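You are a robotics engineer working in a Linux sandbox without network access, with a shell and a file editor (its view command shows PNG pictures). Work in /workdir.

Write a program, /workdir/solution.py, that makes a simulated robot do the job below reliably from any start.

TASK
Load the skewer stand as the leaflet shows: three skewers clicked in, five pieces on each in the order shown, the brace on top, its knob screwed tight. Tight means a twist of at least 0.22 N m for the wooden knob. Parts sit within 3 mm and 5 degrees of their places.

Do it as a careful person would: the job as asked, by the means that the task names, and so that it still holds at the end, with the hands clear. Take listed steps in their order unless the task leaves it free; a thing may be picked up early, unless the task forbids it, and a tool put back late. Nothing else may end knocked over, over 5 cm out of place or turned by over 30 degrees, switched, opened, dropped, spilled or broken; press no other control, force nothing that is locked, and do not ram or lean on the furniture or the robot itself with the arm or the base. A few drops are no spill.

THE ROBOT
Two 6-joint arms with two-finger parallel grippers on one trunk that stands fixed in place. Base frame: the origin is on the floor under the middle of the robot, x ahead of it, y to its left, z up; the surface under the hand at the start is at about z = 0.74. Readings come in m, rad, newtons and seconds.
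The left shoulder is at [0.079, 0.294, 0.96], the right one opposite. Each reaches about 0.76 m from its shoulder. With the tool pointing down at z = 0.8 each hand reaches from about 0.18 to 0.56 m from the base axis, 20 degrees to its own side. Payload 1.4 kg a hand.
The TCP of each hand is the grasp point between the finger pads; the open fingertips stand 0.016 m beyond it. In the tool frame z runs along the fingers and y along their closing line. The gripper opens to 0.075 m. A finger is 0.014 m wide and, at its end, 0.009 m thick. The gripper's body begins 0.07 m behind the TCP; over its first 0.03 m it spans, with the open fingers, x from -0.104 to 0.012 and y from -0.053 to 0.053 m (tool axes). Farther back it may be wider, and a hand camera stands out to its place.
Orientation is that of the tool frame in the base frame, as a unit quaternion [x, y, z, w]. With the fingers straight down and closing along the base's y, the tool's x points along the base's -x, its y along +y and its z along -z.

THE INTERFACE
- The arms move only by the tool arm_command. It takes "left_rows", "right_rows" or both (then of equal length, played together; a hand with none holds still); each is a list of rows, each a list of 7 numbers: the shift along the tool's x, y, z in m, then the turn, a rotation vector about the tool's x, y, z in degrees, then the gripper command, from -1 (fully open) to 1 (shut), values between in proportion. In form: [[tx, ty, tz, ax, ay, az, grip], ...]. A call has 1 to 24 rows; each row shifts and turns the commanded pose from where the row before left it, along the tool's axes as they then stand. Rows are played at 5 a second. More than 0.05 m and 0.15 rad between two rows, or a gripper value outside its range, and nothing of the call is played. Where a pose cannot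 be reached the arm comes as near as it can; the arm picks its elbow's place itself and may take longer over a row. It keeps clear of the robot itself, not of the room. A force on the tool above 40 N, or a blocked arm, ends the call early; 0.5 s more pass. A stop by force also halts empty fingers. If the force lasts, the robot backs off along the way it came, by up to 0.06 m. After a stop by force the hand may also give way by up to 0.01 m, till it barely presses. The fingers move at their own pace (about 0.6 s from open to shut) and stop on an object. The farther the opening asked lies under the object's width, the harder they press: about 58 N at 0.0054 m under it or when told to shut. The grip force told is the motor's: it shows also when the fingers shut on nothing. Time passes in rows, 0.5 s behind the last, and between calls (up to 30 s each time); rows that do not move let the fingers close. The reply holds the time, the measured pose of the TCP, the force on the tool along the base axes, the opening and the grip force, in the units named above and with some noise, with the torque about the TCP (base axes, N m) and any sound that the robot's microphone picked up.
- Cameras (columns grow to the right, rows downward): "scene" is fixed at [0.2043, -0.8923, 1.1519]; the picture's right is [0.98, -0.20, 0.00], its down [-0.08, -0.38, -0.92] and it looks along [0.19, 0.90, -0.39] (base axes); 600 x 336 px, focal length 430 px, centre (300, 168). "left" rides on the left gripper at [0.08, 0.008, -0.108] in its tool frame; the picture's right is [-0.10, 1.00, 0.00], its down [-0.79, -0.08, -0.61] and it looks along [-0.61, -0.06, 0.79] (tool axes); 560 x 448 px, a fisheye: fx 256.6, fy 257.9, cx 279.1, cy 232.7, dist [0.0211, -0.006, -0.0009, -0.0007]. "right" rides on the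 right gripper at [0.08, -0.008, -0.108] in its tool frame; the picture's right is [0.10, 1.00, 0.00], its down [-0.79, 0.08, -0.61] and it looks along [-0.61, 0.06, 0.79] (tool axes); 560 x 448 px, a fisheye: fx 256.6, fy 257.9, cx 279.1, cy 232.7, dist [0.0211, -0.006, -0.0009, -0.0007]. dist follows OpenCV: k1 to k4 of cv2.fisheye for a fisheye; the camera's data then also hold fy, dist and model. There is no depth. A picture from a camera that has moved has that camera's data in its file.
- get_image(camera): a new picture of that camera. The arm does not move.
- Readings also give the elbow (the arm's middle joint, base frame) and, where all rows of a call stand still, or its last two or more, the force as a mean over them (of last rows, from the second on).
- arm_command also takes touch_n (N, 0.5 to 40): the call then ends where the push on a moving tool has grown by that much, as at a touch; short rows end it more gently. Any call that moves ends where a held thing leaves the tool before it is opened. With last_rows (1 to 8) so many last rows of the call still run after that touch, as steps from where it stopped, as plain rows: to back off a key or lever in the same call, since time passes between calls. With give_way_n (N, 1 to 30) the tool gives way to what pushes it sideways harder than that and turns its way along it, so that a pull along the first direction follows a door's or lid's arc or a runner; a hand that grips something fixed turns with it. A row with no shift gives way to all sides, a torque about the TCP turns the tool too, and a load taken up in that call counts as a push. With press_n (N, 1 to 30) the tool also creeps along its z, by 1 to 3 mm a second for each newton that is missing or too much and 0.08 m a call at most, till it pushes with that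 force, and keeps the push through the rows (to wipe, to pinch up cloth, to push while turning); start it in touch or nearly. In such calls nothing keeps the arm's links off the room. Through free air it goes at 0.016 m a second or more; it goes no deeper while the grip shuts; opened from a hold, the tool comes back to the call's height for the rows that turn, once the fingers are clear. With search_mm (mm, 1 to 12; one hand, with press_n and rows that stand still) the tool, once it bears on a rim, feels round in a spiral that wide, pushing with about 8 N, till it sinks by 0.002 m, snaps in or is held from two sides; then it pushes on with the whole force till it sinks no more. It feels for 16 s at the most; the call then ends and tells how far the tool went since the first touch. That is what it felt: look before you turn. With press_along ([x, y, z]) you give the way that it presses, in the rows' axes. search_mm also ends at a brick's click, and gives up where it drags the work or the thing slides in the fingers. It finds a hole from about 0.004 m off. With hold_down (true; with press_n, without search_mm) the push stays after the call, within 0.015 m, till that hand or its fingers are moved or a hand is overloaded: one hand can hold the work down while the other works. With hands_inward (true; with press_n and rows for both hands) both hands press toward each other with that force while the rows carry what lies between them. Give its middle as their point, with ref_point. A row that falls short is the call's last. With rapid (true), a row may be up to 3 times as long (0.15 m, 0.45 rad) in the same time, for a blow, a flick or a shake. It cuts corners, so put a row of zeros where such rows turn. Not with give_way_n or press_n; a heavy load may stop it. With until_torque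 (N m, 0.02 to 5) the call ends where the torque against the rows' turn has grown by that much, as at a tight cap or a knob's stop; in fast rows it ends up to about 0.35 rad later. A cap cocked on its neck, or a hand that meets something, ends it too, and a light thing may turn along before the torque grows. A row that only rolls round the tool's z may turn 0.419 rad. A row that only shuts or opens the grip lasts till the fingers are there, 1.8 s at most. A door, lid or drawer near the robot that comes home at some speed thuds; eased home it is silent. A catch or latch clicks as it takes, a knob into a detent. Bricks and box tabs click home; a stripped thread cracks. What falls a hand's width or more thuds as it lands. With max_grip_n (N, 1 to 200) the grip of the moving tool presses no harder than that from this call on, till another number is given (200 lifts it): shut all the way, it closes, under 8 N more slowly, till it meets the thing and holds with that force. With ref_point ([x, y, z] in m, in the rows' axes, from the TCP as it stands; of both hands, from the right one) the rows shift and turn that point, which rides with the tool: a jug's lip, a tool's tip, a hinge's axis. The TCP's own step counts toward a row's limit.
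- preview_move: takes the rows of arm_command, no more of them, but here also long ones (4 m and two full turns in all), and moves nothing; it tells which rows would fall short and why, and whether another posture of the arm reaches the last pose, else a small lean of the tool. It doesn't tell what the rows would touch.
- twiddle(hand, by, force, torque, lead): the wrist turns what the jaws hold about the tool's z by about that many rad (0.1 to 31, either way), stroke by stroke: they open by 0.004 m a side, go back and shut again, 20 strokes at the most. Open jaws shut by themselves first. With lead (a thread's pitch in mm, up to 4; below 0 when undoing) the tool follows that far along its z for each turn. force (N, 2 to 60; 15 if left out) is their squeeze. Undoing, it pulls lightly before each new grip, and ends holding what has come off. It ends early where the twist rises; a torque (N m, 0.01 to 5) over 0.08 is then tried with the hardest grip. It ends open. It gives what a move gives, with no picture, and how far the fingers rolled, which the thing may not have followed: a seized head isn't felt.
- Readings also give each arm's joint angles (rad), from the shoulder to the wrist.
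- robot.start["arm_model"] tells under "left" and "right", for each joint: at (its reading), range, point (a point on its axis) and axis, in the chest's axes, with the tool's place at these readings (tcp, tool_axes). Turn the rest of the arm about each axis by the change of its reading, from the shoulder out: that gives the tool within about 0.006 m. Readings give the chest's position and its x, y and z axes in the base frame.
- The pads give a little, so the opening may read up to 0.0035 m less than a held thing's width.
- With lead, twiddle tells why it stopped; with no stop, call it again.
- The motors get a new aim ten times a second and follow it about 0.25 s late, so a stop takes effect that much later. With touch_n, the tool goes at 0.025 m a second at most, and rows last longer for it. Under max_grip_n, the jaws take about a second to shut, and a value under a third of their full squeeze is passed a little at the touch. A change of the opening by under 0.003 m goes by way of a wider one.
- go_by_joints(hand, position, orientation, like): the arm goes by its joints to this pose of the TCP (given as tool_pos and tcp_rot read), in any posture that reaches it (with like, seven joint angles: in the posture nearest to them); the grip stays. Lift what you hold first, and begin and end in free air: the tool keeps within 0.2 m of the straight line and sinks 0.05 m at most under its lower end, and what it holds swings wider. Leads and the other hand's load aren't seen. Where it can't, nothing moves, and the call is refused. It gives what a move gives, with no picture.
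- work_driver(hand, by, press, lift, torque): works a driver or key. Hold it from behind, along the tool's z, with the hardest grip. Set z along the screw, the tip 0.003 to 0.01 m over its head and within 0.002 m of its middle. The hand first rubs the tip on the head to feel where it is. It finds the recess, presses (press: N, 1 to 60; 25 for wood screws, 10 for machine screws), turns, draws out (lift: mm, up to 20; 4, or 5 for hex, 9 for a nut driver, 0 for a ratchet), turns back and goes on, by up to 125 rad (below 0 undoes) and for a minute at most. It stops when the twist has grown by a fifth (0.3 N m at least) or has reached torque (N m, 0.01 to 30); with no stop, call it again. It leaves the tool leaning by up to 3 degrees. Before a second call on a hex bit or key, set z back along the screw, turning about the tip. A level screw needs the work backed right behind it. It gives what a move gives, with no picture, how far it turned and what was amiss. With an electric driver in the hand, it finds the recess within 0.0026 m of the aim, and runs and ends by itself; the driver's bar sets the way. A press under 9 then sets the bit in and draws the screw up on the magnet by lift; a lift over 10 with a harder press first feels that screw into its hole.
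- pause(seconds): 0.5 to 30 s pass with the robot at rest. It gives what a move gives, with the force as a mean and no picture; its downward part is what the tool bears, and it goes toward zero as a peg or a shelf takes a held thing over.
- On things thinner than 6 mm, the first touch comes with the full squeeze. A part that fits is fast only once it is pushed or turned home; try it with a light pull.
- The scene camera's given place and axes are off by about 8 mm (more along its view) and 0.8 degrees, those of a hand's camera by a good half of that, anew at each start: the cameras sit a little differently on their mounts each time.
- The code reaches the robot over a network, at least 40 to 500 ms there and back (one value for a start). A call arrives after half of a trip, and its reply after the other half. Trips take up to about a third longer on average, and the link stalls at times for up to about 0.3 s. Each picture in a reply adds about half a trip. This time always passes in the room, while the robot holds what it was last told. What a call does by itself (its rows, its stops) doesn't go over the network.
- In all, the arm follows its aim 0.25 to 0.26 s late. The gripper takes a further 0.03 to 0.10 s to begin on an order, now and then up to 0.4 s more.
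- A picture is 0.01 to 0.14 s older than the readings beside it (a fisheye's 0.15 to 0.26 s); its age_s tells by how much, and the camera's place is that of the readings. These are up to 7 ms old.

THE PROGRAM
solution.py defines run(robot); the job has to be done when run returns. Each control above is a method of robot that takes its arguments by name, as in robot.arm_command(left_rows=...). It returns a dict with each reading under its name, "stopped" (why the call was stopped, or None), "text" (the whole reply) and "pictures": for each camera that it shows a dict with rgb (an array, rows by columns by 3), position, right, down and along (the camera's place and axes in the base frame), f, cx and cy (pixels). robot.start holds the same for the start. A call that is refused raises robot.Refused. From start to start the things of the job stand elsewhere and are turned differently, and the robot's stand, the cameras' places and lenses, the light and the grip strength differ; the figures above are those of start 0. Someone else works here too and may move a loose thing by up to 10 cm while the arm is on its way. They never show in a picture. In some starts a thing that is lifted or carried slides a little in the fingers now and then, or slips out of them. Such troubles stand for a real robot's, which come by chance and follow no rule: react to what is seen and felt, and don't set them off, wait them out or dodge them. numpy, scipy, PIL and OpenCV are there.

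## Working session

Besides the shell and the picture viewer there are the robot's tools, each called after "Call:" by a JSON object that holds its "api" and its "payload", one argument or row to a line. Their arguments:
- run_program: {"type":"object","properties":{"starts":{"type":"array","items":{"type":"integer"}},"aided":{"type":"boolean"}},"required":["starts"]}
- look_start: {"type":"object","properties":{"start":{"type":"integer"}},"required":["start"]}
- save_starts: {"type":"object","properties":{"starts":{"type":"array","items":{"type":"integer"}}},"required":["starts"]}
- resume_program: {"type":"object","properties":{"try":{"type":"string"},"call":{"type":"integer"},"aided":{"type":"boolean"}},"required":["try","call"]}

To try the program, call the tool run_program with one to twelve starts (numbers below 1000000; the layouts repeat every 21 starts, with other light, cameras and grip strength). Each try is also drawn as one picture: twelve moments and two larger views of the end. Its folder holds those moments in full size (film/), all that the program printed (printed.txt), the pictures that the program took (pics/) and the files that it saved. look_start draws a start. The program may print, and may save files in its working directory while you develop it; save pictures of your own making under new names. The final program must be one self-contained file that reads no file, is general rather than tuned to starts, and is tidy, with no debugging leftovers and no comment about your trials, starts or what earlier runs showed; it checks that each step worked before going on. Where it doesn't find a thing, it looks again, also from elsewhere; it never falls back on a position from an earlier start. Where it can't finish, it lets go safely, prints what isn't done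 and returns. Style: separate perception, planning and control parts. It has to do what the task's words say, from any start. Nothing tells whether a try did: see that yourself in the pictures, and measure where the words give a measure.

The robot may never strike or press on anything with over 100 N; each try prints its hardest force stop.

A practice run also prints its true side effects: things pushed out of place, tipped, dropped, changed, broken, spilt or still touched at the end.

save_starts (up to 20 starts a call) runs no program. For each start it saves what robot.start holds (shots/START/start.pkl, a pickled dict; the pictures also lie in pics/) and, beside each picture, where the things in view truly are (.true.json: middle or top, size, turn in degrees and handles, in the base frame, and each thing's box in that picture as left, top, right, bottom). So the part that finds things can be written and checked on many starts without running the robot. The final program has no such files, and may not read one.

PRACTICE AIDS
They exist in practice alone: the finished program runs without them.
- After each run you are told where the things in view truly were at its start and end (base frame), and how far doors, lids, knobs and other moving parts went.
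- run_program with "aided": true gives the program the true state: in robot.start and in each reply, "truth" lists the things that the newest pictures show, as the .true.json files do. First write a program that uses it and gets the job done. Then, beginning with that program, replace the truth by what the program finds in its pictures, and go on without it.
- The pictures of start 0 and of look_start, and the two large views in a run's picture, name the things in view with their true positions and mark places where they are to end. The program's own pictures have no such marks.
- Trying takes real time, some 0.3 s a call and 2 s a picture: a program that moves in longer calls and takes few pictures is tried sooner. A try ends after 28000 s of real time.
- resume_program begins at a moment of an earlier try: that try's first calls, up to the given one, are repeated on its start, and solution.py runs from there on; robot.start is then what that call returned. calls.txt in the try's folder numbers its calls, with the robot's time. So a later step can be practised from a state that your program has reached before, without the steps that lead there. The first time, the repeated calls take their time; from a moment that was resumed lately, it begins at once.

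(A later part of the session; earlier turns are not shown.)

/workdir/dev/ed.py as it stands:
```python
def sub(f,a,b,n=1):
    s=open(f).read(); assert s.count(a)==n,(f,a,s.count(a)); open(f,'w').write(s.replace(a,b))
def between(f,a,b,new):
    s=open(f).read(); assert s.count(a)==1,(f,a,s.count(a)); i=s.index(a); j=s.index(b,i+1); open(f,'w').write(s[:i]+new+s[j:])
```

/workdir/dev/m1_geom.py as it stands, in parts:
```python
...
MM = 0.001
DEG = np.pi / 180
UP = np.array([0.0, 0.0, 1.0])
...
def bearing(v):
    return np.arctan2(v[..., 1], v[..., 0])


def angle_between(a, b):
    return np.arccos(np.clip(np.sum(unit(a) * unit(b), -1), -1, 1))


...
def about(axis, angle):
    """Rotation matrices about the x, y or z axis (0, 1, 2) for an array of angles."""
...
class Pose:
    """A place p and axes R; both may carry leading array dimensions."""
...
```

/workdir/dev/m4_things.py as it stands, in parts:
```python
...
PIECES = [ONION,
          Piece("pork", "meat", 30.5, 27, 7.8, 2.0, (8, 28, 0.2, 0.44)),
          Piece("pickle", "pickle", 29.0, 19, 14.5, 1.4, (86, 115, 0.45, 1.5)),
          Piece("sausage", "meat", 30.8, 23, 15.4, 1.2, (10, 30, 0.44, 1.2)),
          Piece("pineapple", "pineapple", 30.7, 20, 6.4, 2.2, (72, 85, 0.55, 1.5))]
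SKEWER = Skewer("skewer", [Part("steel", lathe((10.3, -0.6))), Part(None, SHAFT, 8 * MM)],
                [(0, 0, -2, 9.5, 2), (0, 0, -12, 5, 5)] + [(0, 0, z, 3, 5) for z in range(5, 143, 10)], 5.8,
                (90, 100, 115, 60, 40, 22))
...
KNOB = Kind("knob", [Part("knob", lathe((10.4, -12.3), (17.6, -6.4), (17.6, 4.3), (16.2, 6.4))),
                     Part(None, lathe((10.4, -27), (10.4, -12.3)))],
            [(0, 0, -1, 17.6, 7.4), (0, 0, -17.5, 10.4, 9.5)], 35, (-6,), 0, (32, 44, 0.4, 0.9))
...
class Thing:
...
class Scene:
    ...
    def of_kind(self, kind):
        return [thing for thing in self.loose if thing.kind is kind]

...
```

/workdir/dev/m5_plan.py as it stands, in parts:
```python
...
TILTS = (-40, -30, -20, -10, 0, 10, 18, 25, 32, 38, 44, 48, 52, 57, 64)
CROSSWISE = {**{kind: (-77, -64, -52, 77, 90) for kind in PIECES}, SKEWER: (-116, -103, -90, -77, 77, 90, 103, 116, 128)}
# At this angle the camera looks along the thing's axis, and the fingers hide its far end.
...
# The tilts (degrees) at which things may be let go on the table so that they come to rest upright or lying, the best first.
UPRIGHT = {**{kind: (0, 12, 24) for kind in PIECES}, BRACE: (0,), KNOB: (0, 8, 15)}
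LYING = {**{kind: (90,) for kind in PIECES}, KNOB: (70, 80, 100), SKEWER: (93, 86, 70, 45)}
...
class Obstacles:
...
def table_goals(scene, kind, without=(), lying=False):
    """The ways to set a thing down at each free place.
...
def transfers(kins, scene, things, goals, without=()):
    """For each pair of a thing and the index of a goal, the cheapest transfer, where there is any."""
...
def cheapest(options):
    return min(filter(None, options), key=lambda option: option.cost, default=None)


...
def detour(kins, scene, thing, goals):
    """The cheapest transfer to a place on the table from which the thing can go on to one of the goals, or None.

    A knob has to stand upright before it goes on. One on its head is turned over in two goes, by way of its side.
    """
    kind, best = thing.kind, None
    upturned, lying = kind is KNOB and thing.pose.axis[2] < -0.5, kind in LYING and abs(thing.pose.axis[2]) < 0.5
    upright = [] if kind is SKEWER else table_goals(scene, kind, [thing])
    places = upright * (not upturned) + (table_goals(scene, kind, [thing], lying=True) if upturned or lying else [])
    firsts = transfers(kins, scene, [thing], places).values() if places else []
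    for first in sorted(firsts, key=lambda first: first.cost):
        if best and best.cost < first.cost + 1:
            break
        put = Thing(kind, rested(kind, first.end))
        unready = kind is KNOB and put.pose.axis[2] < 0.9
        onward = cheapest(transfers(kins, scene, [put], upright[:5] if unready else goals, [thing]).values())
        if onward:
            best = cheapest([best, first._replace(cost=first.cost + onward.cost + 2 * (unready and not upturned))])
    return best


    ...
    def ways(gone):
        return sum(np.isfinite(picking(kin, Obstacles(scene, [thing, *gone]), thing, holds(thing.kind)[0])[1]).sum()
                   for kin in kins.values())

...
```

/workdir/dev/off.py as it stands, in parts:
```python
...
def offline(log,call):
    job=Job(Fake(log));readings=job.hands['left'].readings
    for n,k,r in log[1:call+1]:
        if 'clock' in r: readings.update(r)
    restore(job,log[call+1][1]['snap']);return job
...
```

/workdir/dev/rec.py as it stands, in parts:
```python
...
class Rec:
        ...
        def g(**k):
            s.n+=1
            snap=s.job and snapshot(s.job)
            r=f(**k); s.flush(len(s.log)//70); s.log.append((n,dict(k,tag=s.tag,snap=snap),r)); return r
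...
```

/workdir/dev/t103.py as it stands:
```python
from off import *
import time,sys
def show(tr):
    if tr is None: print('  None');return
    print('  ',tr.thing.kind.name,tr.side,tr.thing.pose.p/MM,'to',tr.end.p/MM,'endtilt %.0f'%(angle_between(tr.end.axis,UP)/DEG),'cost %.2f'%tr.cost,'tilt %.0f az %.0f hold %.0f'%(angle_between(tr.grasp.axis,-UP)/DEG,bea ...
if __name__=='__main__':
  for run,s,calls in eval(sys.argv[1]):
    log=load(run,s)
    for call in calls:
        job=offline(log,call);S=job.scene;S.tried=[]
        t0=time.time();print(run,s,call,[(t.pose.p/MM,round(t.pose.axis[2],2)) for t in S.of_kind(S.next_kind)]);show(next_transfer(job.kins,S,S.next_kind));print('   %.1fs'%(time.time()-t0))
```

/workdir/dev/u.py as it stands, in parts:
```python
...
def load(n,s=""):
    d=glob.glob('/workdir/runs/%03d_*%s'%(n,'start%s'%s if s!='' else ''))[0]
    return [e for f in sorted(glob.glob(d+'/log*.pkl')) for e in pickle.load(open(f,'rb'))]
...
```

```bash
cd /workdir/dev; cat off.py; cat m6_arm.py
```

```text
# offline job from a log: job=offline(log, call)
from lib import *
exec(compile(open('/workdir/dev/rec.py').read(),'rec.py','exec'))
class Fake:
    def __init__(s,log): s.start=log[0][2]; s.tag=''
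def offline(log,call):
    job=Job(Fake(log));readings=job.hands['left'].readings
    for n,k,r in log[1:call+1]:
        if 'clock' in r: readings.update(r)
    restore(job,log[call+1][1]['snap']);return job
def viewat(log,call):
    """job state just before picture call `call`, and its view"""
    job=offline(log,call-1);n,k,r=log[call];h=job.hands[k['camera']]
    return job,h,View(r['pictures'][k['camera']],h.kin,h.q,h.mount,h.gap)
def tagged(log,word): return [i for i,(n,k,r) in enumerate(log) if n=='get_image' and k.get('tag','').startswith(word)]
np.set_printoptions(suppress=True,precision=3,linewidth=200)
enc,dec=_enc,_dec
def cached(s):
    import pickle
    d,e=pickle.load(open('/workdir/dev/cache/scene_%d.pkl'%s,'rb'));S=Scene.__new__(Scene);S.__dict__={'tried':[],**_dec(d)};S.__dict__.setdefault('table',on_table([S.stand.p[0]+0.12,-0.035]))
    K,M=setup(load(7,0))
    for k in K: K[k].error=e[k]
    return K,S
def survey_views(log):
    first=min(i for i,(n,k,r) in enumerate(log) if k.get('snap') and k['snap']['scene'])
    job=offline(log,first);V=[]
    for c in [i for i,(n,k,r) in enumerate(log) if n=='get_image' and i<first][-12:]:
        n,k,r=log[c];h=job.hands[k['camera']]
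        V.append(View(r['pictures'][k['camera']],h.kin,k['snap']['hands'][k['camera']]['q'],h.mount,0.075))
    return job,V
FULL=[(33,46),(33,211),(33,213),(33,218),(31,46),(31,57),(31,62),(20,44),(20,56),(20,53),(18,0),(18,7)]
def searches(log):
    """lists of picture calls, one for each search"""
    out=[]
    for c in tagged(log,'search'):
        if out and c-out[-1][-1]<8 and not (log[c][1]['camera']=='left' and log[out[-1][-1]][1]['camera']=='right'): out[-1].append(c)
        else: out.append([c])
    return out
def search_views(log,calls):
    V=[]
    for c in calls:
        job,h,v=viewat(log,c);V.append(h.past_the_load(v))
    for v in V: v.kin=job.kins['left' if v.kin.base[1]>0 else 'right']
    return job,V
def cached_search(r,s,i,log=None):
    log=log or load(r,s);job,V=search_views(log,searches(log)[i])
    P,d=pickle.load(open('/workdir/dev/cache/search_%d_%d_%d.pkl'%(r,s,i),'rb'));job.scene.__dict__.update(dec(d))
    for v,p in zip(V,P): v.pose=Pose(*p)
    return job,V
# ======================================================================================
# Control
# ======================================================================================

LEANT = "leant on something"


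class Arm:
    """Drives one arm along joint paths, making up for the friction in its joints.

    The joints' commanded angles can't be read: aim is an estimate of them, and doubt its variance.
    """

    DEAD_BAND = np.array([5, 11, 11, 7, 7, 6]) * 1e-3
    WIDEST = 0.075

    def __init__(self, robot, side, readings):
        self.robot, self.side, self.readings = robot, side, readings
        self.kin = Kinematics(readings["arm_model"][side], np.array(readings["chest position"], float))
        self.aim, self.doubt = self.q, np.full(6, 0.005 ** 2)
        self.opening = self.WIDEST
        self.heard = ""

    def read(self, name):
        return np.array(self.readings[f"{self.side}_{name}"], float)

    @property
    def q(self):
        return self.read("joint angles")[self.kin.joints]

    @property
    def gap(self):
        return float(self.read("finger_gap"))

    def send(self, steps, **options):
        """Plays steps (shift and turn in the tool's axes) with the present opening; returns why it was stopped, or None."""
        grip, rows = float(np.clip(1 - 2 * self.opening / self.WIDEST, -1, 1)), []
        for shift, spin in np.reshape(steps, (-1, 2, 3)):
            count = 1 + int(max(norm(shift) / 0.049, norm(spin) / 0.148))
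            rows += [[*map(float, np.r_[turn(-spin * i / count) @ shift, spin / DEG] / count), grip] for i in range(count)]
        for first in range(0, len(rows), 24):
            reply = self.robot.arm_command(**{self.side + "_rows": rows[first:first + 24]}, **options)
            self.readings.update(reply)
            self.heard += " ".join(line for line in reply["text"].splitlines() if line.startswith("heard"))
            for line in reply["text"].splitlines():  #DEV
                if not line.startswith(('left_', 'right_', 'chest', 'left j', 'right j', 'clock', 'stops so far', 'taken')): print('    >', self.robot.n, line[:110])  #DEV
            stopped = reply["stopped"] or next((words for words in (LEANT, "out of reach") if words in reply["text"]), None)
            if stopped:
                return stopped
        return None

    def jaws(self, opening, **options):
        self.opening = opening
        self.send(np.zeros(6), **options)

    def relax(self):
        """Stops pushing."""
        self.follow(self.q[None], touching=True)

    def paced(self, path, stride):
        """The path cut into rows of at most stride, with a gentle start and end."""
        dense = np.vstack([np.linspace(a, b, 20, endpoint=False) for a, b in zip(path, path[1:])] + [path[-1]])
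        tool = self.kin.forward(dense)
        swing = norm(turn_vector(np.swapaxes(tool.R[:-1], 1, 2) @ tool.R[1:]))
        bend = abs(np.diff(dense[:, 2])) / np.interp(self.kin.stretch(dense[1:]), [0, 0.25, 1], [0.16, 0.07, 0.025])
        cost = np.r_[0, np.cumsum(np.max([norm(np.diff(tool.p, axis=0)) / stride, swing / 0.12, bend], 0) + 1e-9)]
        count = int(np.ceil(cost[-1] + 1.2)) if cost[-1] > 0.3 else 1
        pace = np.ones(count)
        pace[0], pace[-1] = 0.5, 0.3
        at = np.cumsum(pace) / pace.sum() * cost[-1]
        return np.stack([np.interp(at, cost, joint) for joint in dense.T], 1)

    def follow(self, goals, touching=False, **options):
        """Takes the joint readings through goals, one a row; returns why it was stopped, or None.

        A joint moves only once its aim leads it by the dead band, so the aims run ahead of the goals.
        A stretched arm strays, so it is checked after fewer rows. A stop leaves the aim at the tool.
        """
        rows = 6 if self.kin.stretch(goals).max() > 0.25 else 22
        for part in np.array_split(goals, -(-len(goals) // rows)):
            at, aims, run = self.q, [self.aim], np.zeros(6)
            lead, short = self.aim - at, abs(part[-1] - at) < 0.02
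            for goal in part:
                step = (goal - at) * (abs(goal - at) > 1e-3)
                at, run = at + step, step + run * (np.sign(step) * run >= 0)
                lead = np.sign(run) * np.maximum(0.9 * self.DEAD_BAND, np.sign(run) * lead * short)
                aims.append(at + lead)
            aimed = self.kin.forward(np.array(aims + aims[-1:]))
            steps = aimed[:-1].inverse() @ aimed[1:]
            stopped = self.send(np.hstack([steps.p, turn_vector(steps.R)]), **options)
            if stopped:
                self.aim, self.doubt = self.q, np.full(6, 0.01 ** 2)
                return stopped
            self.aim = aims[-1]
            if not touching:
                self.correct_aim(lead, abs(run) > 0.03)
        return None

    def correct_aim(self, lead, moved):
        """In free air, a joint that has moved trails its aim by the dead band, and none by much more."""
        surprise = (self.q + lead - self.aim) * moved
        self.doubt = np.maximum(self.doubt + 0.001 ** 2, surprise ** 2 - 0.007 ** 2)
        gain = self.doubt / (self.doubt + 0.004 ** 2) * moved
        limit = 1.3 * self.DEAD_BAND + 0.006
        self.aim, self.doubt = np.clip(self.aim + gain * surprise, self.q - limit, self.q + limit), self.doubt * (1 - gain)


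class Hand(Arm):
    """An arm with its camera and its load (a thing with its pose in the tool frame), moved in terms of true poses."""

    def __init__(self, robot, side, readings):
        super().__init__(robot, side, readings)
        tool = Pose(self.read("tool_pos"), Rotation.from_quat(self.read("tcp_rot")).as_matrix())
        self.mount = tool.inverse() @ camera_pose(readings["pictures"][side])
        self.load, self.retries = None, 0

    @property
    def tool(self):
        return self.kin.true_pose(self.q)

    @property
    def foot(self):
        """Where the lowest point on the load's axis is."""
        return self.foot_at(self.q)

    def foot_at(self, q):
        return (self.kin.true_pose(q) @ self.load.pose).point(self.load.kind.foot)

    def grips(self, kind):
        return max(kind.width - 5 * MM, 0.4 * kind.width) < self.gap < kind.opening - 8 * MM

    def look(self):
        picture = self.robot.get_image(camera=self.side)["pictures"][self.side]
        return View(picture, self.kin, self.q, self.mount, self.gap)

    def past_the_load(self, view):
        """The view without what the jaws hold."""
        parts = self.load.kind.parts if self.load else []
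        return view.without([(view.tool @ self.load.pose).points(1.05 * part.body) for part in parts])

    def spheres(self):
        if self.load is None:
            return hand_spheres(max(self.gap, self.opening))
        return np.vstack([hand_spheres(self.gap), carried_spheres(self.load.kind, self.load.pose)])

    def through(self, postures, stride=0.04):
        legs = zip([self.q, *postures], postures)
        return self.follow(np.vstack([self.paced(np.array(leg), stride) for leg in legs]))

    def line(self, goal, stride=0.015, **options):
        """Moves the tool straight toward goal, as far as it reaches; returns why it was stopped, or None."""
        fractions = np.linspace(0, 1, 2 + int(norm(goal.p - self.tool.p) / 0.01))[1:]
        path, room = self.kin.readings_for(self.tool.toward(goal, fractions))
        path = path[np.minimum.accumulate(room) > 0.01]
        return self.follow(self.paced(np.vstack([self.q, path]), stride), **options) if len(path) else "out of reach"

    def spin(self, tool, centre, angle, sink=0.0, stride=0.02, **options):
        """Takes the tool from the pose tool round the vertical through centre, sinking by sink on the way."""
        share = np.linspace(0, 1, 3 + int(abs(angle) / 0.15))
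        poses = Pose(centre - np.outer(share * sink, UP), about(2, share * angle)) @ tool.shifted(-centre)
        path, room = self.kin.readings_for(poses)
        path = path[np.minimum.accumulate(room) > 0.01]
        return self.follow(self.paced(path, stride), **options) if len(path) > 1 else "out of reach"

    def nudge(self, point, axes, shift, twist=0.0):
        """Shifts a point of the tool by a little along two axes and twists it, with the wrist alone, which is the most exact."""
        probes = self.kin.true_pose(self.q + np.vstack([np.zeros(6), np.eye(6)[3:] * 1e-4]))
        moved = np.c_[probes.point(point) @ axes[:, :2], turn_vector(probes.R @ probes.R[0].T) @ axes[:, 2]]
        weights = np.array([1, 1, 0.064 if twist else 0.002])
        step = np.linalg.lstsq((moved[1:] - moved[0]).T * 1e4 * weights[:, None], np.r_[shift, twist] * weights, rcond=None)[0]
        self.follow(np.array([self.q + np.r_[0, 0, 0, step / max(1, abs(step).max() / 0.1)]]))

    def short_of(self, grasp):
        """How far the jaws have yet to go to grasp, in its axes."""
        return (grasp.point(ANCHOR) - self.tool.point(ANCHOR)) @ grasp.R

    def centre(self, grasp):
        """Sets the jaws on the line along which they come in to grasp."""
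        for tolerance in (1.5 * MM, 2 * MM, 2.5 * MM):
            if norm(self.short_of(grasp)[:2]) > tolerance:
                self.nudge(ANCHOR, grasp.R, self.short_of(grasp)[:2])

    def close_in(self, grasp):
        """Takes the jaws to grasp, without turning them, or till they touch something."""
        self.line(self.tool.shifted(grasp.R @ self.short_of(grasp)), touch_n=12)

    def dipped(self, height):
        """The posture with the load's foot at height. Where the shoulder alone takes it nearly straight there,
        the other joints are left as they are, since every joint that moves adds to the error."""
        drop, way = self.foot[2] - height, self.foot_at(self.q + np.eye(6)[1] * 0.02) - self.foot
        if norm(way[:2]) < 0.35 * abs(way[2]):
            return self.q - np.eye(6)[1] * 0.02 * drop / way[2]
        return self.kin.readings_for(self.tool.shifted(-drop * UP))[0]

    def dip(self, height, **options):
        return self.follow(np.linspace(self.q, self.dipped(height), 4)[1:], **options)

    def aim_at(self, mouth, tolerance, yaw=None):
        """Sets the load, a little above mouth, so that a dip takes its foot there, turned to yaw if that matters."""
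        for _ in range(6):
            if not 2.5 * MM < self.foot[2] - mouth[2] < 16 * MM:
                self.dip(mouth[2] + 7 * MM)
            miss = (mouth - self.foot_at(self.dipped(mouth[2])))[:2]
            twist = 0.0 if yaw is None else wrap(yaw - bearing((self.tool @ self.load.pose).R[:, 0]), self.load.kind.symmetry)
            print('      aim', miss / MM, 'twist %.1f height %.1f' % (twist / DEG, (self.foot[2] - mouth[2]) / MM))  #DEV
            if norm(miss) < tolerance and abs(twist) < 0.7 * DEG:
                break
            self.nudge(self.load.pose.point(self.load.kind.foot), np.eye(3), miss, twist)

    def lower(self, mouth, depth, force):
        """Lowers the load's foot to depth below mouth, or till it meets the force; returns how deep it got."""
        self.line(self.tool.shifted(mouth - depth * UP - self.foot), touching=True, touch_n=force)
        print('    lowered %.1f of %.1f' % ((mouth[2] - self.foot[2]) / MM, depth / MM), 'off', (self.foot - mouth)[:2] / MM, 'F', self.read('contact_force'), 'gap %.1f' % (self.gap / MM))  #DEV
        return mouth[2] - self.foot[2]

    def wind_up(self, centre, torque):
        """Twists what the jaws hold clockwise by small steps; returns the torque that it bears, up to about torque."""
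        resting = self.read("moment")[2]
        for _ in range(12):
            self.spin(self.tool, centre, -0.017, touching=True)
            print('      twist %.2f' % (self.read("moment")[2] - resting), self.read("moment"), 'az %.1f' % (bearing(self.tool.R[:, 1]) / DEG))  #DEV
            if min(self.read("moment")[2], self.read("moment")[2] - resting) > torque:
                break
        return min(self.read("moment")[2], self.read("moment")[2] - resting)
```

```bash
cd /workdir/dev; sed -n 300,685p m4_things.py
```

```text
        segments = cv2.HoughLinesP(mask.astype(np.uint8), 1, DEG, 35, minLineLength=35, maxLineGap=4)
        for j, i, n, m in np.reshape([] if segments is None else segments, (-1, 4)):
            ends = view.on_level(view.project(grid[[i, m], [j, n]]), pairs)
            a, b = ends[share_of(views, "streak", np.linspace(ends[:, 0], ends[:, 1], 12)).mean(0).argmax()]
            run = (a + b) / 2 + np.outer(np.arange(-50, 51) * 0.003, unit(b - a))
            shares = np.convolve(share_of(views, "streak", run), np.full(53, 1 / 53), "same")
            lines.append((shares.max(), run[shares.argmax()], unit(b - a)))
    return sorted(lines, key=lambda line: -line[0])


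def along(middle, axis):
    """The pose of a skewer with its middle and its axis as given; its y is level."""
    return Pose(middle - MIDWAY * axis, about(2, bearing(axis)) @ about(1, angle_between(axis, UP)))


def contrast(view, points, offset, spread=(0,)):
    """How much the colour at each point differs from that at offset on either side, from 0 to 1.

    A change of tint counts more than one of brightness, as shadows and highlights keep their tint.
    """
    def colour(way):
        level = np.log(sample(view.image, view.project(points + way * offset)) + 20)
        return 4 * level - 3 * level.mean(-1, keepdims=True)

    beside = np.array([colour(1), colour(-1)])
    return np.mean([np.tanh(2.5 * norm(colour(way) - beside).min(0)) for way in spread], 0)


def profiles(views, line, axis):
    """How clearly a shaft shows at each point of a line, and how clearly a collar."""
    rod, wings, weights = 0.0, 0.0, 0.3
    for view in views:
        sight = unit(line - view.pose.p)
        side = unit(np.cross(axis, sight))
        past = np.cross(side, sight) * (6 + 9 * abs(np.sum(sight * axis, -1, keepdims=True))) * MM
        weight = view.sees(line) * np.minimum(0.3 / norm(line - view.pose.p), 1) ** 4
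        rod = rod + weight * (contrast(view, line, 5.5 * MM * side, (-0.3, 0, 0.3)) * view.at("grey", line) - 0.25)
        wings = wings + weight * sum(contrast(view, line + way * 7 * MM * side, past) for way in (1, -1)) / 2
        weights = weights + weight
    return rod / weights, wings / weights


def slide_along(views, shaft, reach, ways):
    """How well a skewer's length and its collar show on the axis of shaft, and its pose, within reach (mm) of that."""
    z = np.arange(-100 - reach, 101 + reach) * MM
    rod, wings = profiles(views, shaft.points(np.outer(MIDWAY + z, UP)), shaft.axis)
    options = []
    for middle, way in itertools.product(np.arange(-reach, reach + 1) * MM, ways):
        ahead = way * (z - middle) + MIDWAY
        inside, collar = (ahead > SKEWER.foot[2]) & (ahead < SKEWER_LENGTH - 3 * MM), abs(ahead + 2 * MM) < 2.5 * MM
        options.append((rod[inside & ~collar].sum() / 30 + wings[collar].mean(), middle, way))
    print('      ways', ['%.2f %.0f' % (max(o for o in options if o[2] == w)[0], max(o for o in options if o[2] == w)[1] / MM) for w in ways])  #DEV
    clarity, middle, way = max(options)
    return clarity, along(shaft.point((MIDWAY + middle) * UP), way * shaft.axis)


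def recentre(view, pose):
    """How well a skewer that doesn't stand shows in one view, and its pose, shifted and turned level to suit that."""
    shifts = np.mgrid[-12:13, -12:13].reshape(2, -1, 1) * MM
    a, b = pose.points(np.outer([0, 2 * MIDWAY], UP))[:, None] + shifts * unit(np.cross(UP, pose.axis))
    best = np.argmax(profiles([view], np.linspace(a, b, 40), unit(b - a))[0].mean(0) - 10 * abs(shifts).sum((0, 2)))
    clarity, found = slide_along([view], along((a[best] + b[best]) / 2, unit(b[best] - a[best])), 15, [1])
    print('    recentre', (found.p - pose.p) / MM, 'clarity %.2f' % clarity)  #DEV
    return clarity, SKEWER.like(found, pose)


def fit_fallen(views, pose):
    """Fits a skewer that doesn't stand, on about the axis of pose: first its shaft, then all of it."""
    def fit_at(start, parts, slide):
        spread = np.r_[2.5, 2.5, slide, 2, 2.5, 1] * np.repeat([MM, DEG], 3)
        return Fit(views, parts, lambda x: start @ Pose(x[:3], turn(x[3:])), spread, (4, 3, 2))

    clarity, pose = slide_along(views, fit_at(pose, SKEWER.PROFILE[2:], 0.1).pose, 36, [1, -1])
    fit = fit_at(pose, SKEWER.PROFILE, 2)
    fit.merit = clarity * fit.agreement
    print('    fallen', fit.pose.p / MM, fit.pose.axis, 'clarity %.2f agree %.2f' % (clarity, fit.agreement))  #DEV
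    return fit


def find_fallen(views, table, standing):
    """The skewers, other than those standing, that lie or lean anywhere on the table, the clearest first."""
    tried, fits = [], []
    for share, middle, axis in steel_lines(views, table):
        if share > 0.4 and len(tried) < 6 and all(norm(middle - other) > 0.02 for other in tried):
            tried.append(middle)
            fits.append(fit_fallen(views, along(middle, axis)))
    poses = [thing.pose for thing in standing]
    for fit in sorted(fits, key=lambda fit: -fit.merit):
        if fit.merit > 1.3 and all(norm(np.cross(pose.axis, fit.pose.points(SHAFT) - pose.p)).max() > 0.025 for pose in poses):
            poses.append(fit.pose)
    return [Thing(SKEWER, pose) for pose in poses[len(standing):]]


def spot(view, kinds):
    """(kind, middle) for each patch that has the colour and about the size of a thing on the table."""
    spots = []
    for kind in kinds:
        for blob in view.blobs(kind.name, 30):
            at = view.on_level(blob.mean(0), TABLE + (0.022 if kind is KNOB else BOARD / 2 + kind.height / 2))
            if kind.matches(view, blob) and 0.15 < at[0] < 0.9 and abs(at[1]) < 0.7:
                rim = silhouette(view, Pose(at), kind.parts[0].body)[1]
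                size = len(blob) / cv2.contourArea(rim.astype(np.float32))
                if (0.25 if kind is KNOB else 0.5) < size < 1.5 and sample(view.free, rim).mean() > 0.85:
                    spots.append((kind, at))
    return spots


def gather(views, kinds, stand):
    """(kind, middle, views that show it) for each thing spotted, the best attested first."""
    groups = []
    for view in views:
        for kind, at in spot(view, kinds):
            if norm(stand.points(SOCKETS)[:, :2] - at[:2]).min() < 0.022:
                continue
            entry = (at, sharpness(view, at), view)
            group = next((g for k, g in groups if k is kind and norm(g[0][0] - at) < 0.024), None)
            if group is None:
                groups.append((kind, [entry]))
            else:
                group.append(entry)
                group.sort(key=lambda e: -e[1])
    groups.sort(key=lambda item: -sum(e[1] ** 0.25 for e in item[1]))
    return [(kind, np.average([e[0] for e in group], 0, [e[1] for e in group]), [e[2] for e in group])
            for kind, group in groups]


def hole_evidence(views, kind, pose):
    """How clearly a dark hole shows where a piece at pose would have one, from 0 to 1."""
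    if kind not in PIECES:
        return 0.7
    evidence, weights = 0.0, 0.1
    for view in views:
        z = np.sign(facing(view, pose)) * kind.height / 2 / MM
        hole, flesh = (view.at("shade", pose.points(lathe((r, z), corners=10))).mean() for r in (1.5, 8))
        weight = max(abs(facing(view, pose)) - 0.25, 0)
        evidence, weights = evidence + weight * np.clip((hole - flesh) / 0.4, 0, 1), weights + weight
    return evidence / weights


def fit_resting(views, kind, at, R, level, tilt_spread, reaches=(5, 3, 2)):
    """Fits a thing that shows at at and whose lowest point rests at level, starting from the attitude R."""
    def place(x):
        turned = turn(x[3:]) @ R
        return Pose([start[0] + x[0], start[1] + x[1], level + x[2] - (kind.body @ turned[2]).min()], turned)

    start = np.average([view.on_level(view.project(at), level - (kind.body @ R[2]).min()) for view in views], 0,
                       [sharpness(view, at) for view in views])
    spread = [0.008, 0.008, 1.2 * MM, tilt_spread, tilt_spread, 25 * DEG]
    return Fit(views, kind.parts, place, spread, reaches)


def resting_poses(views, kind, at, levels, by_edge):
    """How a piece or the knob near at may lie: (score, pose) for flat, leaning and on its side, the best first."""
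    def best(attitudes, levels, tilt_spread, penalty):
        fits = [fit_resting(views, kind, at, R, level, tilt_spread) for R in attitudes for level in levels]
        scores = [fit.agreement + 0.3 * hole_evidence(views, kind, fit.pose) for fit in fits]
        return max(scores) - penalty, fits[np.argmax(scores)].pose

    yaws = [about(2, yaw * DEG) for yaw in ((0, 30, 60) if kind.symmetry else (0,))]
    ways = [about(2, azimuth * DEG) for azimuth in range(0, 360, 45)]
    found = [best(yaws, levels, 0.3 * DEG, 0.0)]
    if kind is KNOB:
        found.append(best([about(0, np.pi)], levels, 0.3 * DEG, 0.03))
    if found[0][0] < 1.08:
        leaning_ = [way @ about(1, 25 * DEG) @ way.T @ found[0][1].R for way in ways[::2]]
        lying = [way @ about(1, tilt * DEG) for way in ways[:8 if kind is KNOB else 4] for tilt in SIDE_RESTS[kind]]
        found += [best(leaning_, levels[:1], 15 * DEG, 0.07 if by_edge else 0.2), best(lying, levels, 3 * DEG, 0.07)]
    return sorted(found, key=lambda item: -item[0])


class Landmark:
    """A fixed outline for the bundle adjustment; spread is (level shift, height, tilt, turn)."""

    def __init__(self, parts, pose, spread=(0.03, 1e-5, 1e-5, 10 * DEG)):
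        self.parts, self.pose, self.spread = parts, pose, np.array(spread)[[0, 0, 1, 2, 2, 3]]


def adjust(views, landmarks, arms, reach, matches=None):
    """Bundle adjustment: the joint errors of the given arms, the views' poses and the landmarks' poses together."""
    if matches is None:
        matches = [(i, j, trace(view, mark.pose, mark.parts, reach))
                   for i, view in enumerate(views) for j, mark in enumerate(landmarks)]
    rows = [(np.full(found.sum(), i), np.full(found.sum(), j), points[found],
             unit(np.cross(*(views[i].rays(edge[found] + k * normal[found, ::-1] * [1, -1]) for k in (0, 1))))
             @ views[i].pose.R * views[i].focal[0])
            for i, j, (points, edge, normal, found) in matches if found.sum() > max(8, 0.5 * len(found))]
    if not rows:
        return
    seen_in, part_of, points, planes = (np.concatenate(column) for column in zip(*rows))
    q, mounts = np.array([view.q for view in views]), stack([view.mount for view in views])
    read = stack([view.kin.true_pose(view.q) for view in views])
    places, freedom = stack([mark.pose for mark in landmarks]), np.array([mark.spread for mark in landmarks])
    slack = np.repeat([0.8 * MM, 0.15 * DEG], 3)
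    sizes = np.cumsum([len(arms) * len(Kinematics.ERROR_SPREAD), 6 * len(views)])

    def unpack(x):
        errors, strays, moves = np.split(x, sizes)
        errors = errors.reshape(-1, len(Kinematics.ERROR_SPREAD)) * Kinematics.ERROR_SPREAD
        tools = Pose(read.p, read.R)
        for kin, error in zip(arms, errors):
            own = np.array([view.kin is kin for view in views])
            tool = kin.true_pose(q[own], error)
            tools.p[own], tools.R[own] = tool.p, tool.R
        return errors, (tools @ mounts).nudged(strays.reshape(-1, 6) * slack), places.nudged(moves.reshape(-1, 6) * freedom)

    def misses(x):
        _, cameras, poses = unpack(x)
        relative = (cameras[:, None].inverse() @ poses[None])[seen_in, part_of]
        return np.sum(unit(relative.point(points)) * planes, 1)

    start = np.concatenate([*(kin.error / Kinematics.ERROR_SPREAD for kin in arms), np.zeros(6 * len(views + landmarks))])
    errors, cameras, poses = unpack(descend(misses, start, reach, len(points))[0])
    for kin, error in zip(arms, errors):
        kin.error = error
    for i, view in enumerate(views):
        view.pose = cameras[i]
    for j, mark in enumerate(landmarks):
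        mark.pose = poses[j]


def calibrate(views):
    """Finds the arms' joint errors from the survey.

    Returns the poses of the stand and the boards, and whether the stand kept its place all through the views.
    """
    parts, guesses, matches = RIM_PARTS + SOCKET_PARTS, [], []
    for i, view in enumerate(views):
        guess = guess_stand(view)
        fit = guess and fit_from_afar(view, parts, guess, (0.02, 4 * DEG), (12, 8, 4, 2))
        if fit and fit.agreement > 0.55:
            guesses.append(guess)
            matches.append((i, 0, trace(view, fit.pose, parts, 2)))
    arms = list(dict.fromkeys(views[i].kin for i, *_ in matches))
    if len(arms) < 2:
        return None, {}, False
    stand = Landmark(parts, on_table(np.median([guess.p for guess in guesses], 0), bearing(guesses[0].R[:, 0])))
    for reach in (60, 4):
        adjust(views, [stand], arms, reach, matches)
    pose, boards = register(views, stand, arms)
    print('    steady', [round(fit_pose([views[i]], parts, pose, (MM, MM, 1e-5, 1e-5), (2,)).agreement, 2) for i, *_ in matches])  #DEV
    return pose, boards, all(fit_pose([views[i]], parts, pose, (MM, MM, 1e-5, 1e-5), (2,)).agreement > 0.3 for i, *_ in matches)


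def register(views, stand, arms=()):
    """Makes the views agree on the stand (a landmark), the boards and the pieces; returns the first two's poses."""
    boards = {name: find_board(views, name) for name in BOARD_SIZES}
    boards = {name: Landmark(board_parts(name), pose) for name, pose in boards.items() if pose}
    landmarks = [stand, *boards.values()]
    adjust(views, landmarks, arms, 6)
    for kind, at, shown in gather(views, PIECES, stand.pose)[:15]:
        fit = max((fit_pose(shown, kind.parts, Pose(at, about(2, yaw * DEG)), (0.006, 0.005, 1e-4, 25 * DEG), (5, 3))
                   for yaw in ((0, 30, 60) if kind.symmetry else (0,))), key=lambda fit: fit.support)
        if len(shown) > 2 and fit.agreement > 0.6:
            landmarks.append(Landmark(kind.parts, fit.pose, (0.02, 3 * MM, 1e-4, 5 * DEG)))
    for reach in (3, 2):
        adjust(views, landmarks, arms, reach)
    return stand.pose, {name: board.pose for name, board in boards.items()}


def colour_share(views, thing):
    """How much of a thing's middle shows its material in most views; not a number where it is out of sight."""
    material, points = thing.kind.parts[0].material, thing.pose.points(0.6 * thing.kind.parts[0].body)
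    shares = [view.at(material, points[view.sees(points)]).mean() for view in views if view.sees(points).mean() > 0.7]
    return np.median(shares) if shares else np.nan


def colourless(view, thing):
    """Whether a view shows a thing from where its colour is lacking: a knob that doesn't stand upright, end on."""
    return thing.kind is KNOB and thing.pose.axis[2] < 0.9 and abs(facing(view, thing.pose)) > 0.85


def refit(view, kind, pose, spread, frame=None, roughly=True):
    """A thing from close by; spread is how far it may have shifted (mm) and turned (degrees) in frame.

    Seen end on, an onion's rings pass for its outline, so that its size doesn't tell how far away it is.
    """
    spread, sight = np.array(spread) * np.repeat([MM, DEG], 3), unit(pose.p - view.pose.p)
    fit = track(view, kind.close_up(view, pose), pose, frame or Pose(pose.p), spread, kind in PIECES, roughly)
    if kind is ONION and abs(facing(view, pose)) > 0.9:
        fit.pose = fit.pose.shifted((pose.p - fit.pose.p) @ sight * sight)
    return fit


def fit_in_hand(view, load):
    """How a thing sits in the jaws: mostly as it was taken, but it may have slid down or pivoted.

    Seen from the side, the gloss on the knob's top feigns a pivot, so there the fit is given little play.
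    """
    kind, tool, taken = load.kind, view.tool, view.tool @ load.taken
    across = unit(np.cross(tool.R[:, 1], taken.axis))
    grip = Pose(tool.point(ANCHOR), np.transpose([across, np.cross(taken.axis, across), taken.axis]))

    def moved(pivot=0, drop=0, twist=0):
        return grip @ Pose(-drop * MM * UP, about(1, pivot * DEG) @ about(2, twist * DEG)) @ grip.inverse() @ taken

    def merit(fit):
        shift = (fit.pose @ taken.inverse()).point(grip.p) - grip.p
        return fit.merit - 12 * norm(shift) - 0.016 / (play * DEG) * angle_between(fit.pose.axis, taken.axis)

    if kind is SKEWER:
        return fit_held_skewer(view, load, grip, moved)
    play = 1.2 if kind is KNOB and abs(facing(view, taken)) < 0.45 else 4
    firm = (0.45 * play, 1.5, 3, 3, play, 6)
    fits = [refit(view, kind, taken, firm, grip, roughly=False)]
    fits += [refit(view, kind, moved(twist=twist), firm, grip) for twist in ((0, -11, 11, -22, 22) if kind is BRACE else (0,))]
    if kind.skin or max(fit.agreement for fit in fits) < 0.62:
        starts = [tool @ load.pose, moved(drop=8), moved(drop=16), *map(moved, (-26, -12, 12, 26))]
        fits += [refit(view, kind, start, (3, 1.5, 5, 3, 8, 10), grip) for start in starts]
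    return max(fits, key=merit)


def fit_held_skewer(view, load, grip, moved):
    """A skewer hangs straight and slides down, and pivots only if its foot is caught.

    Its shaft looks the same either way, so the fits are rated by the collar alone, which a brass socket resembles.
    """
    def rated(pivot, drop, spread, roughly=True):
        fit = refit(view, SKEWER, moved(pivot, drop), spread, grip, roughly)
        collar = SKEWER.close_up(view, fit.pose)[0]._replace(material=None)
        brassy = view.at("brass", fit.pose.points(0.7 * collar.body)).mean()
        fit.agreement = agreement(view, fit.pose, collar) * ramp(brassy, 0.6, 0.3)
        fit.merit = fit.agreement - 0.003 * abs(drop) - 0.1 * (pivot != 0) - 0.002 * abs(pivot)
        return fit

    deep = 1.2 if facing(view, moved()) > 0.7 else 2.5
    firm = (deep, 1, 1.5, 2, 3, 1) if load.bumped else (deep, 1, 5, 2, 0.7, 1)
    fits = [rated(0, 0, firm, roughly=False), rated(0, 0, firm)]
    if max(fit.agreement for fit in fits) < 0.75:
        fits += [rated(0, drop, (deep, 1, 5, 2, 0.7, 1)) for drop in range(8, 49, 8)]
    if max(fit.agreement for fit in fits) < 0.6:
        fits += [rated(pivot, drop, (deep, 1, 4, 2, 3, 1)) for pivot in range(-42, 67, 4) for drop in (0, 12, 24)]
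    return max(fits, key=lambda fit: fit.merit)


class Scene:
    """What is known of the table: the fixed things, the loose ones, what the stand carries and the grasps tried so far."""

    def __init__(self, views, stand, boards):
        self.stand, self.boards = stand, boards
        self.table = find_rectangle(views, "table", 0.0, TABLE_SIZE, 0.006, np.arange(-10, 11) * DEG)[1]
        self.leaflet = find_leaflet(views, stand)
        self.loose, self.fitted, self.tried = [], [], []
        self.take_stock(views)

    def with_stand_at(self, pose):
        """The scene once the stand, with whatever lies in its tray, has been carried to pose."""
        scene, carry = copy.copy(self), pose @ self.stand.inverse()
        scene.stand = pose
        scene.loose = [Thing(thing.kind, carry @ thing.pose) if self.in_tray(thing.pose.p) else thing for thing in self.loose]
        return scene

    def in_tray(self, at):
        return norm((at - self.stand.p)[:2]) < 0.1

    def of_kind(self, kind):
        return [thing for thing in self.loose if thing.kind is kind]

    def lacking(self, kind):
        """How many things of a kind are yet to go on the stand."""
        return WANTED[kind] - sum(thing.kind is kind for thing in self.fitted)

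    @property
    def next_kind(self):
        return next((kind for kind in WANTED if self.lacking(kind)), None)

    def seats(self, kind):
        """Where on the stand, in its frame, the things of a kind that are lacking belong."""
        if kind in (BRACE, KNOB):
            return [(SHOULDER_TOP if kind is BRACE else BRACE_TOP) * UP - kind.foot]
        return [at + self.stack_top(socket) * UP - kind.foot * (kind in PIECES) for socket, at in enumerate(SOCKETS)
                if all(thing.kind is not kind for thing in self.on_socket(socket))]

    def on_socket(self, socket):
        """The skewer and the pieces on a socket, from the bottom up."""
        return [thing for thing in self.fitted if norm(thing.pose.p[:2] - SOCKETS[socket, :2]) < 0.01]

    def stack_top(self, socket):
        return COLLAR_TOP + sum(thing.kind.height for thing in self.on_socket(socket)[1:])

    def brace_on_peg(self):
        return any(norm(thing.pose.p - (self.boards["wood"] @ PEG).p) < 0.015 for thing in self.of_kind(BRACE))

    def over_edge(self, at, names=tuple(BOARD_SIZES)):
        """How far a point lies outside the nearest board, seen from above."""
        return np.min([outside_of(self.boards[name], BOARD_SIZES[name], at) for name in names], 0)
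```

```bash
cd /workdir/dev; cat > _a.py <<'E'
from off import *
from t103 import show
import time
log=load(48,518);job=offline(log,513);S=job.scene;S.tried=[]
thing=S.of_kind(KNOB)[0];print(thing.pose.p/MM,thing.pose.axis)
places=table_goals(S,KNOB,[thing],lying=True)
print([g.ways.p[0,1].round(3) for g in places])
F=transfers(job.kins,S,[thing],places)
for k,f in F.items(): print(k[1],'az %.0f'%(bearing(f.end.axis)/DEG),end='');show(f)
for up in [(0,8,15),(0,8,15,22)]:
  UPRIGHT[KNOB]=up
  upright=table_goals(S,KNOB,[thing])
  for f in list(F.values())[:3]:
    t0=time.time();out=[]
    for az in range(0,360,30):
        R=about(2,az*DEG)@about(1,100*DEG)
        p=f.end.p.copy()
        put=Thing(KNOB,Pose(p,R))
        o=cheapest(transfers(job.kins,S,[put],upright[:5],[thing]).values())
        out.append('%d:%s'%(az,'%.1f/%.0f/%.0f'%(o.cost,np.arcsin(-o.hold.R[2,0])/DEG,angle_between(o.end.axis,UP)/DEG) if o else '-'))
    print(up,f.end.p/MM,out,'%.1fs'%(time.time()-t0))
E
OMP_NUM_THREADS=1 python _a.py
```

```text
[ 647.957 -384.406  746.4  ] [ 0.  0. -1.]
[array([ 0.373, -0.297,  0.758]), array([ 0.303, -0.262,  0.758]), array([0.408, 0.088, 0.768]), array([0.478, 0.088, 0.768]), array([0.338, 0.088, 0.768]), array([0.548, 0.123, 0.768]), array([0.408, 0.158, 0.768]), array([ 0.548, -0.227,  0.758]), array([0.478, 0.158, 0.768]), array([0.338, 0.158, 0.768]), array([ 0.478, -0.262,  0.758]), array([ 0.548, -0.017,  0.758]), array([0.548, 0.193, 0.768]), array([ 0.303, -0.017,  0.758]), array([ 0.443, -0.367,  0.768]), array([ 0.338, -0.367,  0.768]), array([0.408, 0.298, 0.758]), array([0.478, 0.298, 0.758]), array([0.338, 0.298, 0.758]), array([0.548, 0.298, 0.758])]
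1 az -45   knob right [ 647.957 -384.406  746.4  ] to [ 320.439 -268.906  758.079] endtilt 100 cost 6.90 tilt 44 az 7 hold -44
2 az -15   knob right [ 647.957 -384.406  746.4  ] to [428.064  85.641 768.079] endtilt 100 cost 7.25 tilt 44 az 7 hold -44
4 az -30   knob right [ 647.957 -384.406  746.4  ] to [357.051  83.195 768.079] endtilt 100 cost 6.86 tilt 44 az 7 hold -44
9 az 120   knob right [ 647.957 -384.406  746.4  ] to [343.195 167.051 768.079] endtilt 100 cost 7.20 tilt 44 az 7 hold -44
14 az -105   knob right [ 647.957 -384.406  746.4  ] to [ 450.641 -376.531  768.079] endtilt 100 cost 6.78 tilt 44 az 7 hold -44
15 az -75   knob right [ 647.957 -384.406  746.4  ] to [ 350.892 -376.531  768.079] endtilt 100 cost 6.71 tilt 38 az 22 hold -38
(0, 8, 15) [ 320.439 -268.906  758.079] ['0:-', '30:-', '60:-', '90:-', '120:5.7/64/8', '150:-', '180:-', '210:-', '240:6.9/64/8', '270:6.4/64/8', '300:-', '330:-'] 3.6s
(0, 8, 15) [428.064  85.641 768.079] ['0:-', '30:-', '60:4.3/64/8', '90:4.5/64/8', '120:-', '150:6.4/64/8', '180:-', '210:4.6/64/8', '240:-', '270:-', '300:-', '330:-'] 3.4s
(0, 8, 15) [357.051  83.195 768.079] ['0:-', '30:-', '60:4.3/64/8', '90:4.7/64/8', '120:-', '150:4.4/64/8', '180:8.9/64/8', '210:4.3/64/8', '240:-', '270:-', '300:-', '330:-'] 2.7s
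(0, 8, 15, 22) [ 320.439 -268.906  758.079] ['0:-', '30:-', '60:-', '90:-', '120:5.7/64/8', '150:-', '180:-', '210:-', '240:6.9/64/8', '270:6.4/64/8', '300:-', '330:-'] 2.9s
(0, 8, 15, 22) [428.064  85.641 768.079] ['0:-', '30:-', '60:4.3/64/8', '90:4.5/64/8', '120:-', '150:6.4/64/8', '180:-', '210:4.6/64/8', '240:-', '270:-', '300:-', '330:-'] 2.8s
(0, 8, 15, 22) [357.051  83.195 768.079] ['0:-', '30:-', '60:4.3/64/8', '90:4.7/64/8', '120:-', '150:4.4/64/8', '180:8.9/64/8', '210:4.3/64/8', '240:-', '270:-', '300:-', '330:-'] 2.5s
```

```bash
cd /workdir/dev; cat > _a.py <<'E'
from off import *
from t103 import show
import time
log=load(48,518);job=offline(log,513);S=job.scene;S.tried=[]
thing=S.of_kind(KNOB)[0];print(thing.pose.p/MM,thing.pose.axis)
places=table_goals(S,KNOB,[thing],lying=True)
CROSSWISE[KNOB]=(-70,-64,-57,-50,70)
F=transfers(job.kins,S,[thing],places)
for k,f in F.items(): print(k[1],'az %.0f'%(bearing(f.end.axis)/DEG),end='');show(f)
for up in [(0,8,15),(0,8,15,22)]:
  UPRIGHT[KNOB]=up
  upright=table_goals(S,KNOB,[thing])
  for p in [(0.32,-0.27,0.758),(0.428,0.085,0.768),(0.45,-0.376,0.768)]:
    t0=time.time();out=[]
    for az in range(0,360,30):
        R=about(2,az*DEG)@about(1,100*DEG)
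        put=Thing(KNOB,Pose(p,R))
        o=cheapest(transfers(job.kins,S,[put],upright[:8],[thing]).values())
        out.append('%d:%s'%(az,'%.1f/%.0f/%.0f'%(o.cost,np.arcsin(-o.hold.R[2,0])/DEG,angle_between(o.end.axis,UP)/DEG) if o else '-'))
    print(up,p,out,'%.1fs'%(time.time()-t0))
E
OMP_NUM_THREADS=1 python _a.py
```

```text
[ 647.957 -384.406  746.4  ] [ 0.  0. -1.]
1 az -45   knob right [ 647.957 -384.406  746.4  ] to [ 320.439 -268.906  758.079] endtilt 100 cost 6.90 tilt 44 az 7 hold -44
2 az -15   knob right [ 647.957 -384.406  746.4  ] to [428.064  85.641 768.079] endtilt 100 cost 7.25 tilt 44 az 7 hold -44
4 az -30   knob right [ 647.957 -384.406  746.4  ] to [357.051  83.195 768.079] endtilt 100 cost 6.86 tilt 44 az 7 hold -44
9 az 120   knob right [ 647.957 -384.406  746.4  ] to [343.195 167.051 768.079] endtilt 100 cost 7.20 tilt 44 az 7 hold -44
14 az -105   knob right [ 647.957 -384.406  746.4  ] to [ 450.641 -376.531  768.079] endtilt 100 cost 6.78 tilt 44 az 7 hold -44
15 az -75   knob right [ 647.957 -384.406  746.4  ] to [ 350.892 -376.531  768.079] endtilt 100 cost 6.71 tilt 38 az 22 hold -38
(0, 8, 15) (0.32, -0.27, 0.758) ['0:2.2/70/15', '30:-', '60:-', '90:1.9/-57/8', '120:1.5/-50/0', '150:3.3/-64/15', '180:-', '210:-', '240:1.9/-50/8', '270:1.8/70/15', '300:1.8/70/15', '330:1.9/70/15'] 4.4s
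(0, 8, 15) (0.428, 0.085, 0.768) ['0:-', '30:2.3/70/15', '60:1.8/70/15', '90:1.6/-50/0', '120:1.5/-50/0', '150:1.5/-50/0', '180:1.5/-50/0', '210:1.5/-50/0', '240:2.1/-57/8', '270:-', '300:-', '330:-'] 6.4s
(0, 8, 15) (0.45, -0.376, 0.768) ['0:-', '30:-', '60:2.7/70/15', '90:1.7/70/15', '120:1.7/-50/8', '150:1.8/-50/8', '180:2.1/-64/15', '210:1.8/-50/8', '240:2.0/-57/8', '270:-', '300:3.6/70/15', '330:-'] 3.7s
(0, 8, 15, 22) (0.32, -0.27, 0.758) ['0:2.2/70/15', '30:-', '60:-', '90:1.9/-57/8', '120:1.5/-50/0', '150:2.8/-70/22', '180:-', '210:2.7/-70/22', '240:1.9/-50/8', '270:1.8/70/15', '300:1.8/70/15', '330:1.9/70/15'] 4.9s
(0, 8, 15, 22) (0.428, 0.085, 0.768) ['0:-', '30:2.3/70/15', '60:1.8/70/15', '90:1.6/-50/0', '120:1.5/-50/0', '150:1.5/-50/0', '180:1.5/-50/0', '210:1.5/-50/0', '240:2.1/-57/8', '270:-', '300:-', '330:-'] 6.7s
(0, 8, 15, 22) (0.45, -0.376, 0.768) ['0:-', '30:-', '60:2.7/70/15', '90:1.7/70/15', '120:1.7/-50/8', '150:1.8/-50/8', '180:2.1/-64/15', '210:1.8/-50/8', '240:2.0/-57/8', '270:-', '300:3.6/70/15', '330:-'] 4.1s
```

```bash
cd /workdir/dev; cat > _e.py <<'E'
from ed import *
sub('m5_plan.py','CROSSWISE = {**{kind: (-77, -64, -52, 77, 90) for kind in PIECES}, SKEWER: (-116, -103, -90, -77, 77, 90, 103, 116, 128)}',
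'''CROSSWISE = {**{kind: (-77, -64, -52, 77, 90) for kind in PIECES}, KNOB: (-70, -62, -55, 70, 90),
             SKEWER: (-116, -103, -90, -77, 77, 90, 103, 116, 128)}''')
sub('m5_plan.py','KNOB: (0, 8, 15)}','KNOB: (0, 8, 15, 21)}')
sub('m5_plan.py','upright[:5] if unready','upright[:8] if unready')
E
python _e.py; OMP_NUM_THREADS=1 python t103.py "[(48,518,[513,539,566])]"; cat res.sh; cat build.sh; grep -nE "^\[|Setback|survey|search" ../runs/048_start518/printed.txt | tail -30
```

```text
48 518 513 [(array([ 647.957, -384.406,  746.4  ]), np.float64(-1.0))]
   knob right [ 647.957 -384.406  746.4  ] to [ 320.439 -268.906  758.079] endtilt 100 cost 8.76 tilt 44 az 7 hold -44
   3.6s
48 518 539 [(array([ 648.123, -381.769,  747.812]), np.float64(-1.0))]
   knob right [ 648.123 -381.769  747.812] to [ 450.641 -376.531  768.079] endtilt 100 cost 9.21 tilt 38 az 35 hold -38
   2.2s
48 518 566 [(array([ 648.472, -382.109,  746.4  ]), np.float64(-1.0))]
   knob right [ 648.472 -382.109  746.4  ] to [ 320.439 -268.906  758.079] endtilt 100 cost 9.38 tilt 44 az 15 hold -44
   3.3s
#!/bin/bash
# res.sh folder call kind
cd /workdir/dev; echo "RES_=('$1',$2,'$3')" > _res.py; ./build.sh dev _res.py x_res.py
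#!/bin/bash
# build.sh dev [extra dev files...]: modules + recorder + extras -> solution.py;  build.sh: the final program
cd /workdir/dev
if [ $# -gt 0 ]; then shift; cat m[0-9]*.py rec.py "$@" > ../solution.py; else cat m[0-9]*.py | grep -v '#DEV$' > ../solution.py; fi
python -m py_compile ../solution.py && wc -l ../solution.py
433:Setback with the knob: it lies otherwise than it seemed
434:Setback with the knob: there is no way to take it
436:search 486 12 {'skewer': 0, 'onion': 0, 'pork': 0, 'pickle': 0, 'sausage': 0, 'pineapple': 0, 'brace': 0, 'knob': 1}
437:Setback with the knob: there is no way to take it
440:search 510 11 {'skewer': 0, 'onion': 0, 'pork': 0, 'pickle': 0, 'sausage': 0, 'pineapple': 0, 'brace': 0, 'knob': 1}
441:[510 831s] knob right [ 621.28 -381.38  766.85] to [ 431.51 -112.46  943.97] cost 0.46 tilt 32 hold 32
444:Setback with the knob: it lies otherwise than it seemed
445:Setback with the knob: there is no way to take it
448:search 538 12 {'skewer': 0, 'onion': 0, 'pork': 0, 'pickle': 0, 'sausage': 0, 'pineapple': 0, 'brace': 0, 'knob': 1}
449:Setback with the knob: there is no way to take it
452:search 563 12 {'skewer': 0, 'onion': 0, 'pork': 0, 'pickle': 0, 'sausage': 0, 'pineapple': 0, 'brace': 0, 'knob': 1}
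453:[563 920s] knob right [ 617.19 -375.37  766.7 ] to [ 431.   -112.96  943.96] cost 1.47 tilt 32 hold 32
456:Setback with the knob: it lies otherwise than it seemed
457:Setback with the knob: there is no way to take it
460:search 589 11 {'skewer': 0, 'onion': 0, 'pork': 0, 'pickle': 0, 'sausage': 0, 'pineapple': 0, 'brace': 0, 'knob': 1}
461:[589 966s] knob right [ 620.2  -381.7   766.72] to [ 431.72 -112.11  943.95] cost 2.48 tilt 32 hold 32
464:Setback with the knob: it lies otherwise than it seemed
465:[591 978s] knob right [ 642.89 -382.54  760.08] to [ 313.27 -261.73  767.  ] cost 1.32 tilt 49 hold -20
469:Setback with the knob: it slipped out of the jaws
472:search 628 12 {'skewer': 0, 'onion': 0, 'pork': 0, 'pickle': 0, 'sausage': 0, 'pineapple': 0, 'brace': 0, 'knob': 0}
473:Setback with the knob: it isn't to be seen
475:search 653 12 {'skewer': 0, 'onion': 0, 'pork': 0, 'pickle': 0, 'sausage': 0, 'pineapple': 0, 'brace': 0, 'knob': 0}
476:Setback with the knob: it isn't to be seen
478:search 677 11 {'skewer': 0, 'onion': 0, 'pork': 0, 'pickle': 0, 'sausage': 0, 'pineapple': 0, 'brace': 0, 'knob': 0}
479:Setback with the knob: it isn't to be seen
481:search 703 12 {'skewer': 0, 'onion': 0, 'pork': 0, 'pickle': 0, 'sausage': 0, 'pineapple': 0, 'brace': 0, 'knob': 0}
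482:Setback with the knob: it isn't to be seen
484:search 728 12 {'skewer': 0, 'onion': 0, 'pork': 0, 'pickle': 0, 'sausage': 0, 'pineapple': 0, 'brace': 0, 'knob': 0}
493:    raise Setback(f"no {kind.name} is to be had")
494:<run_path>.Setback: no knob is to be had
```

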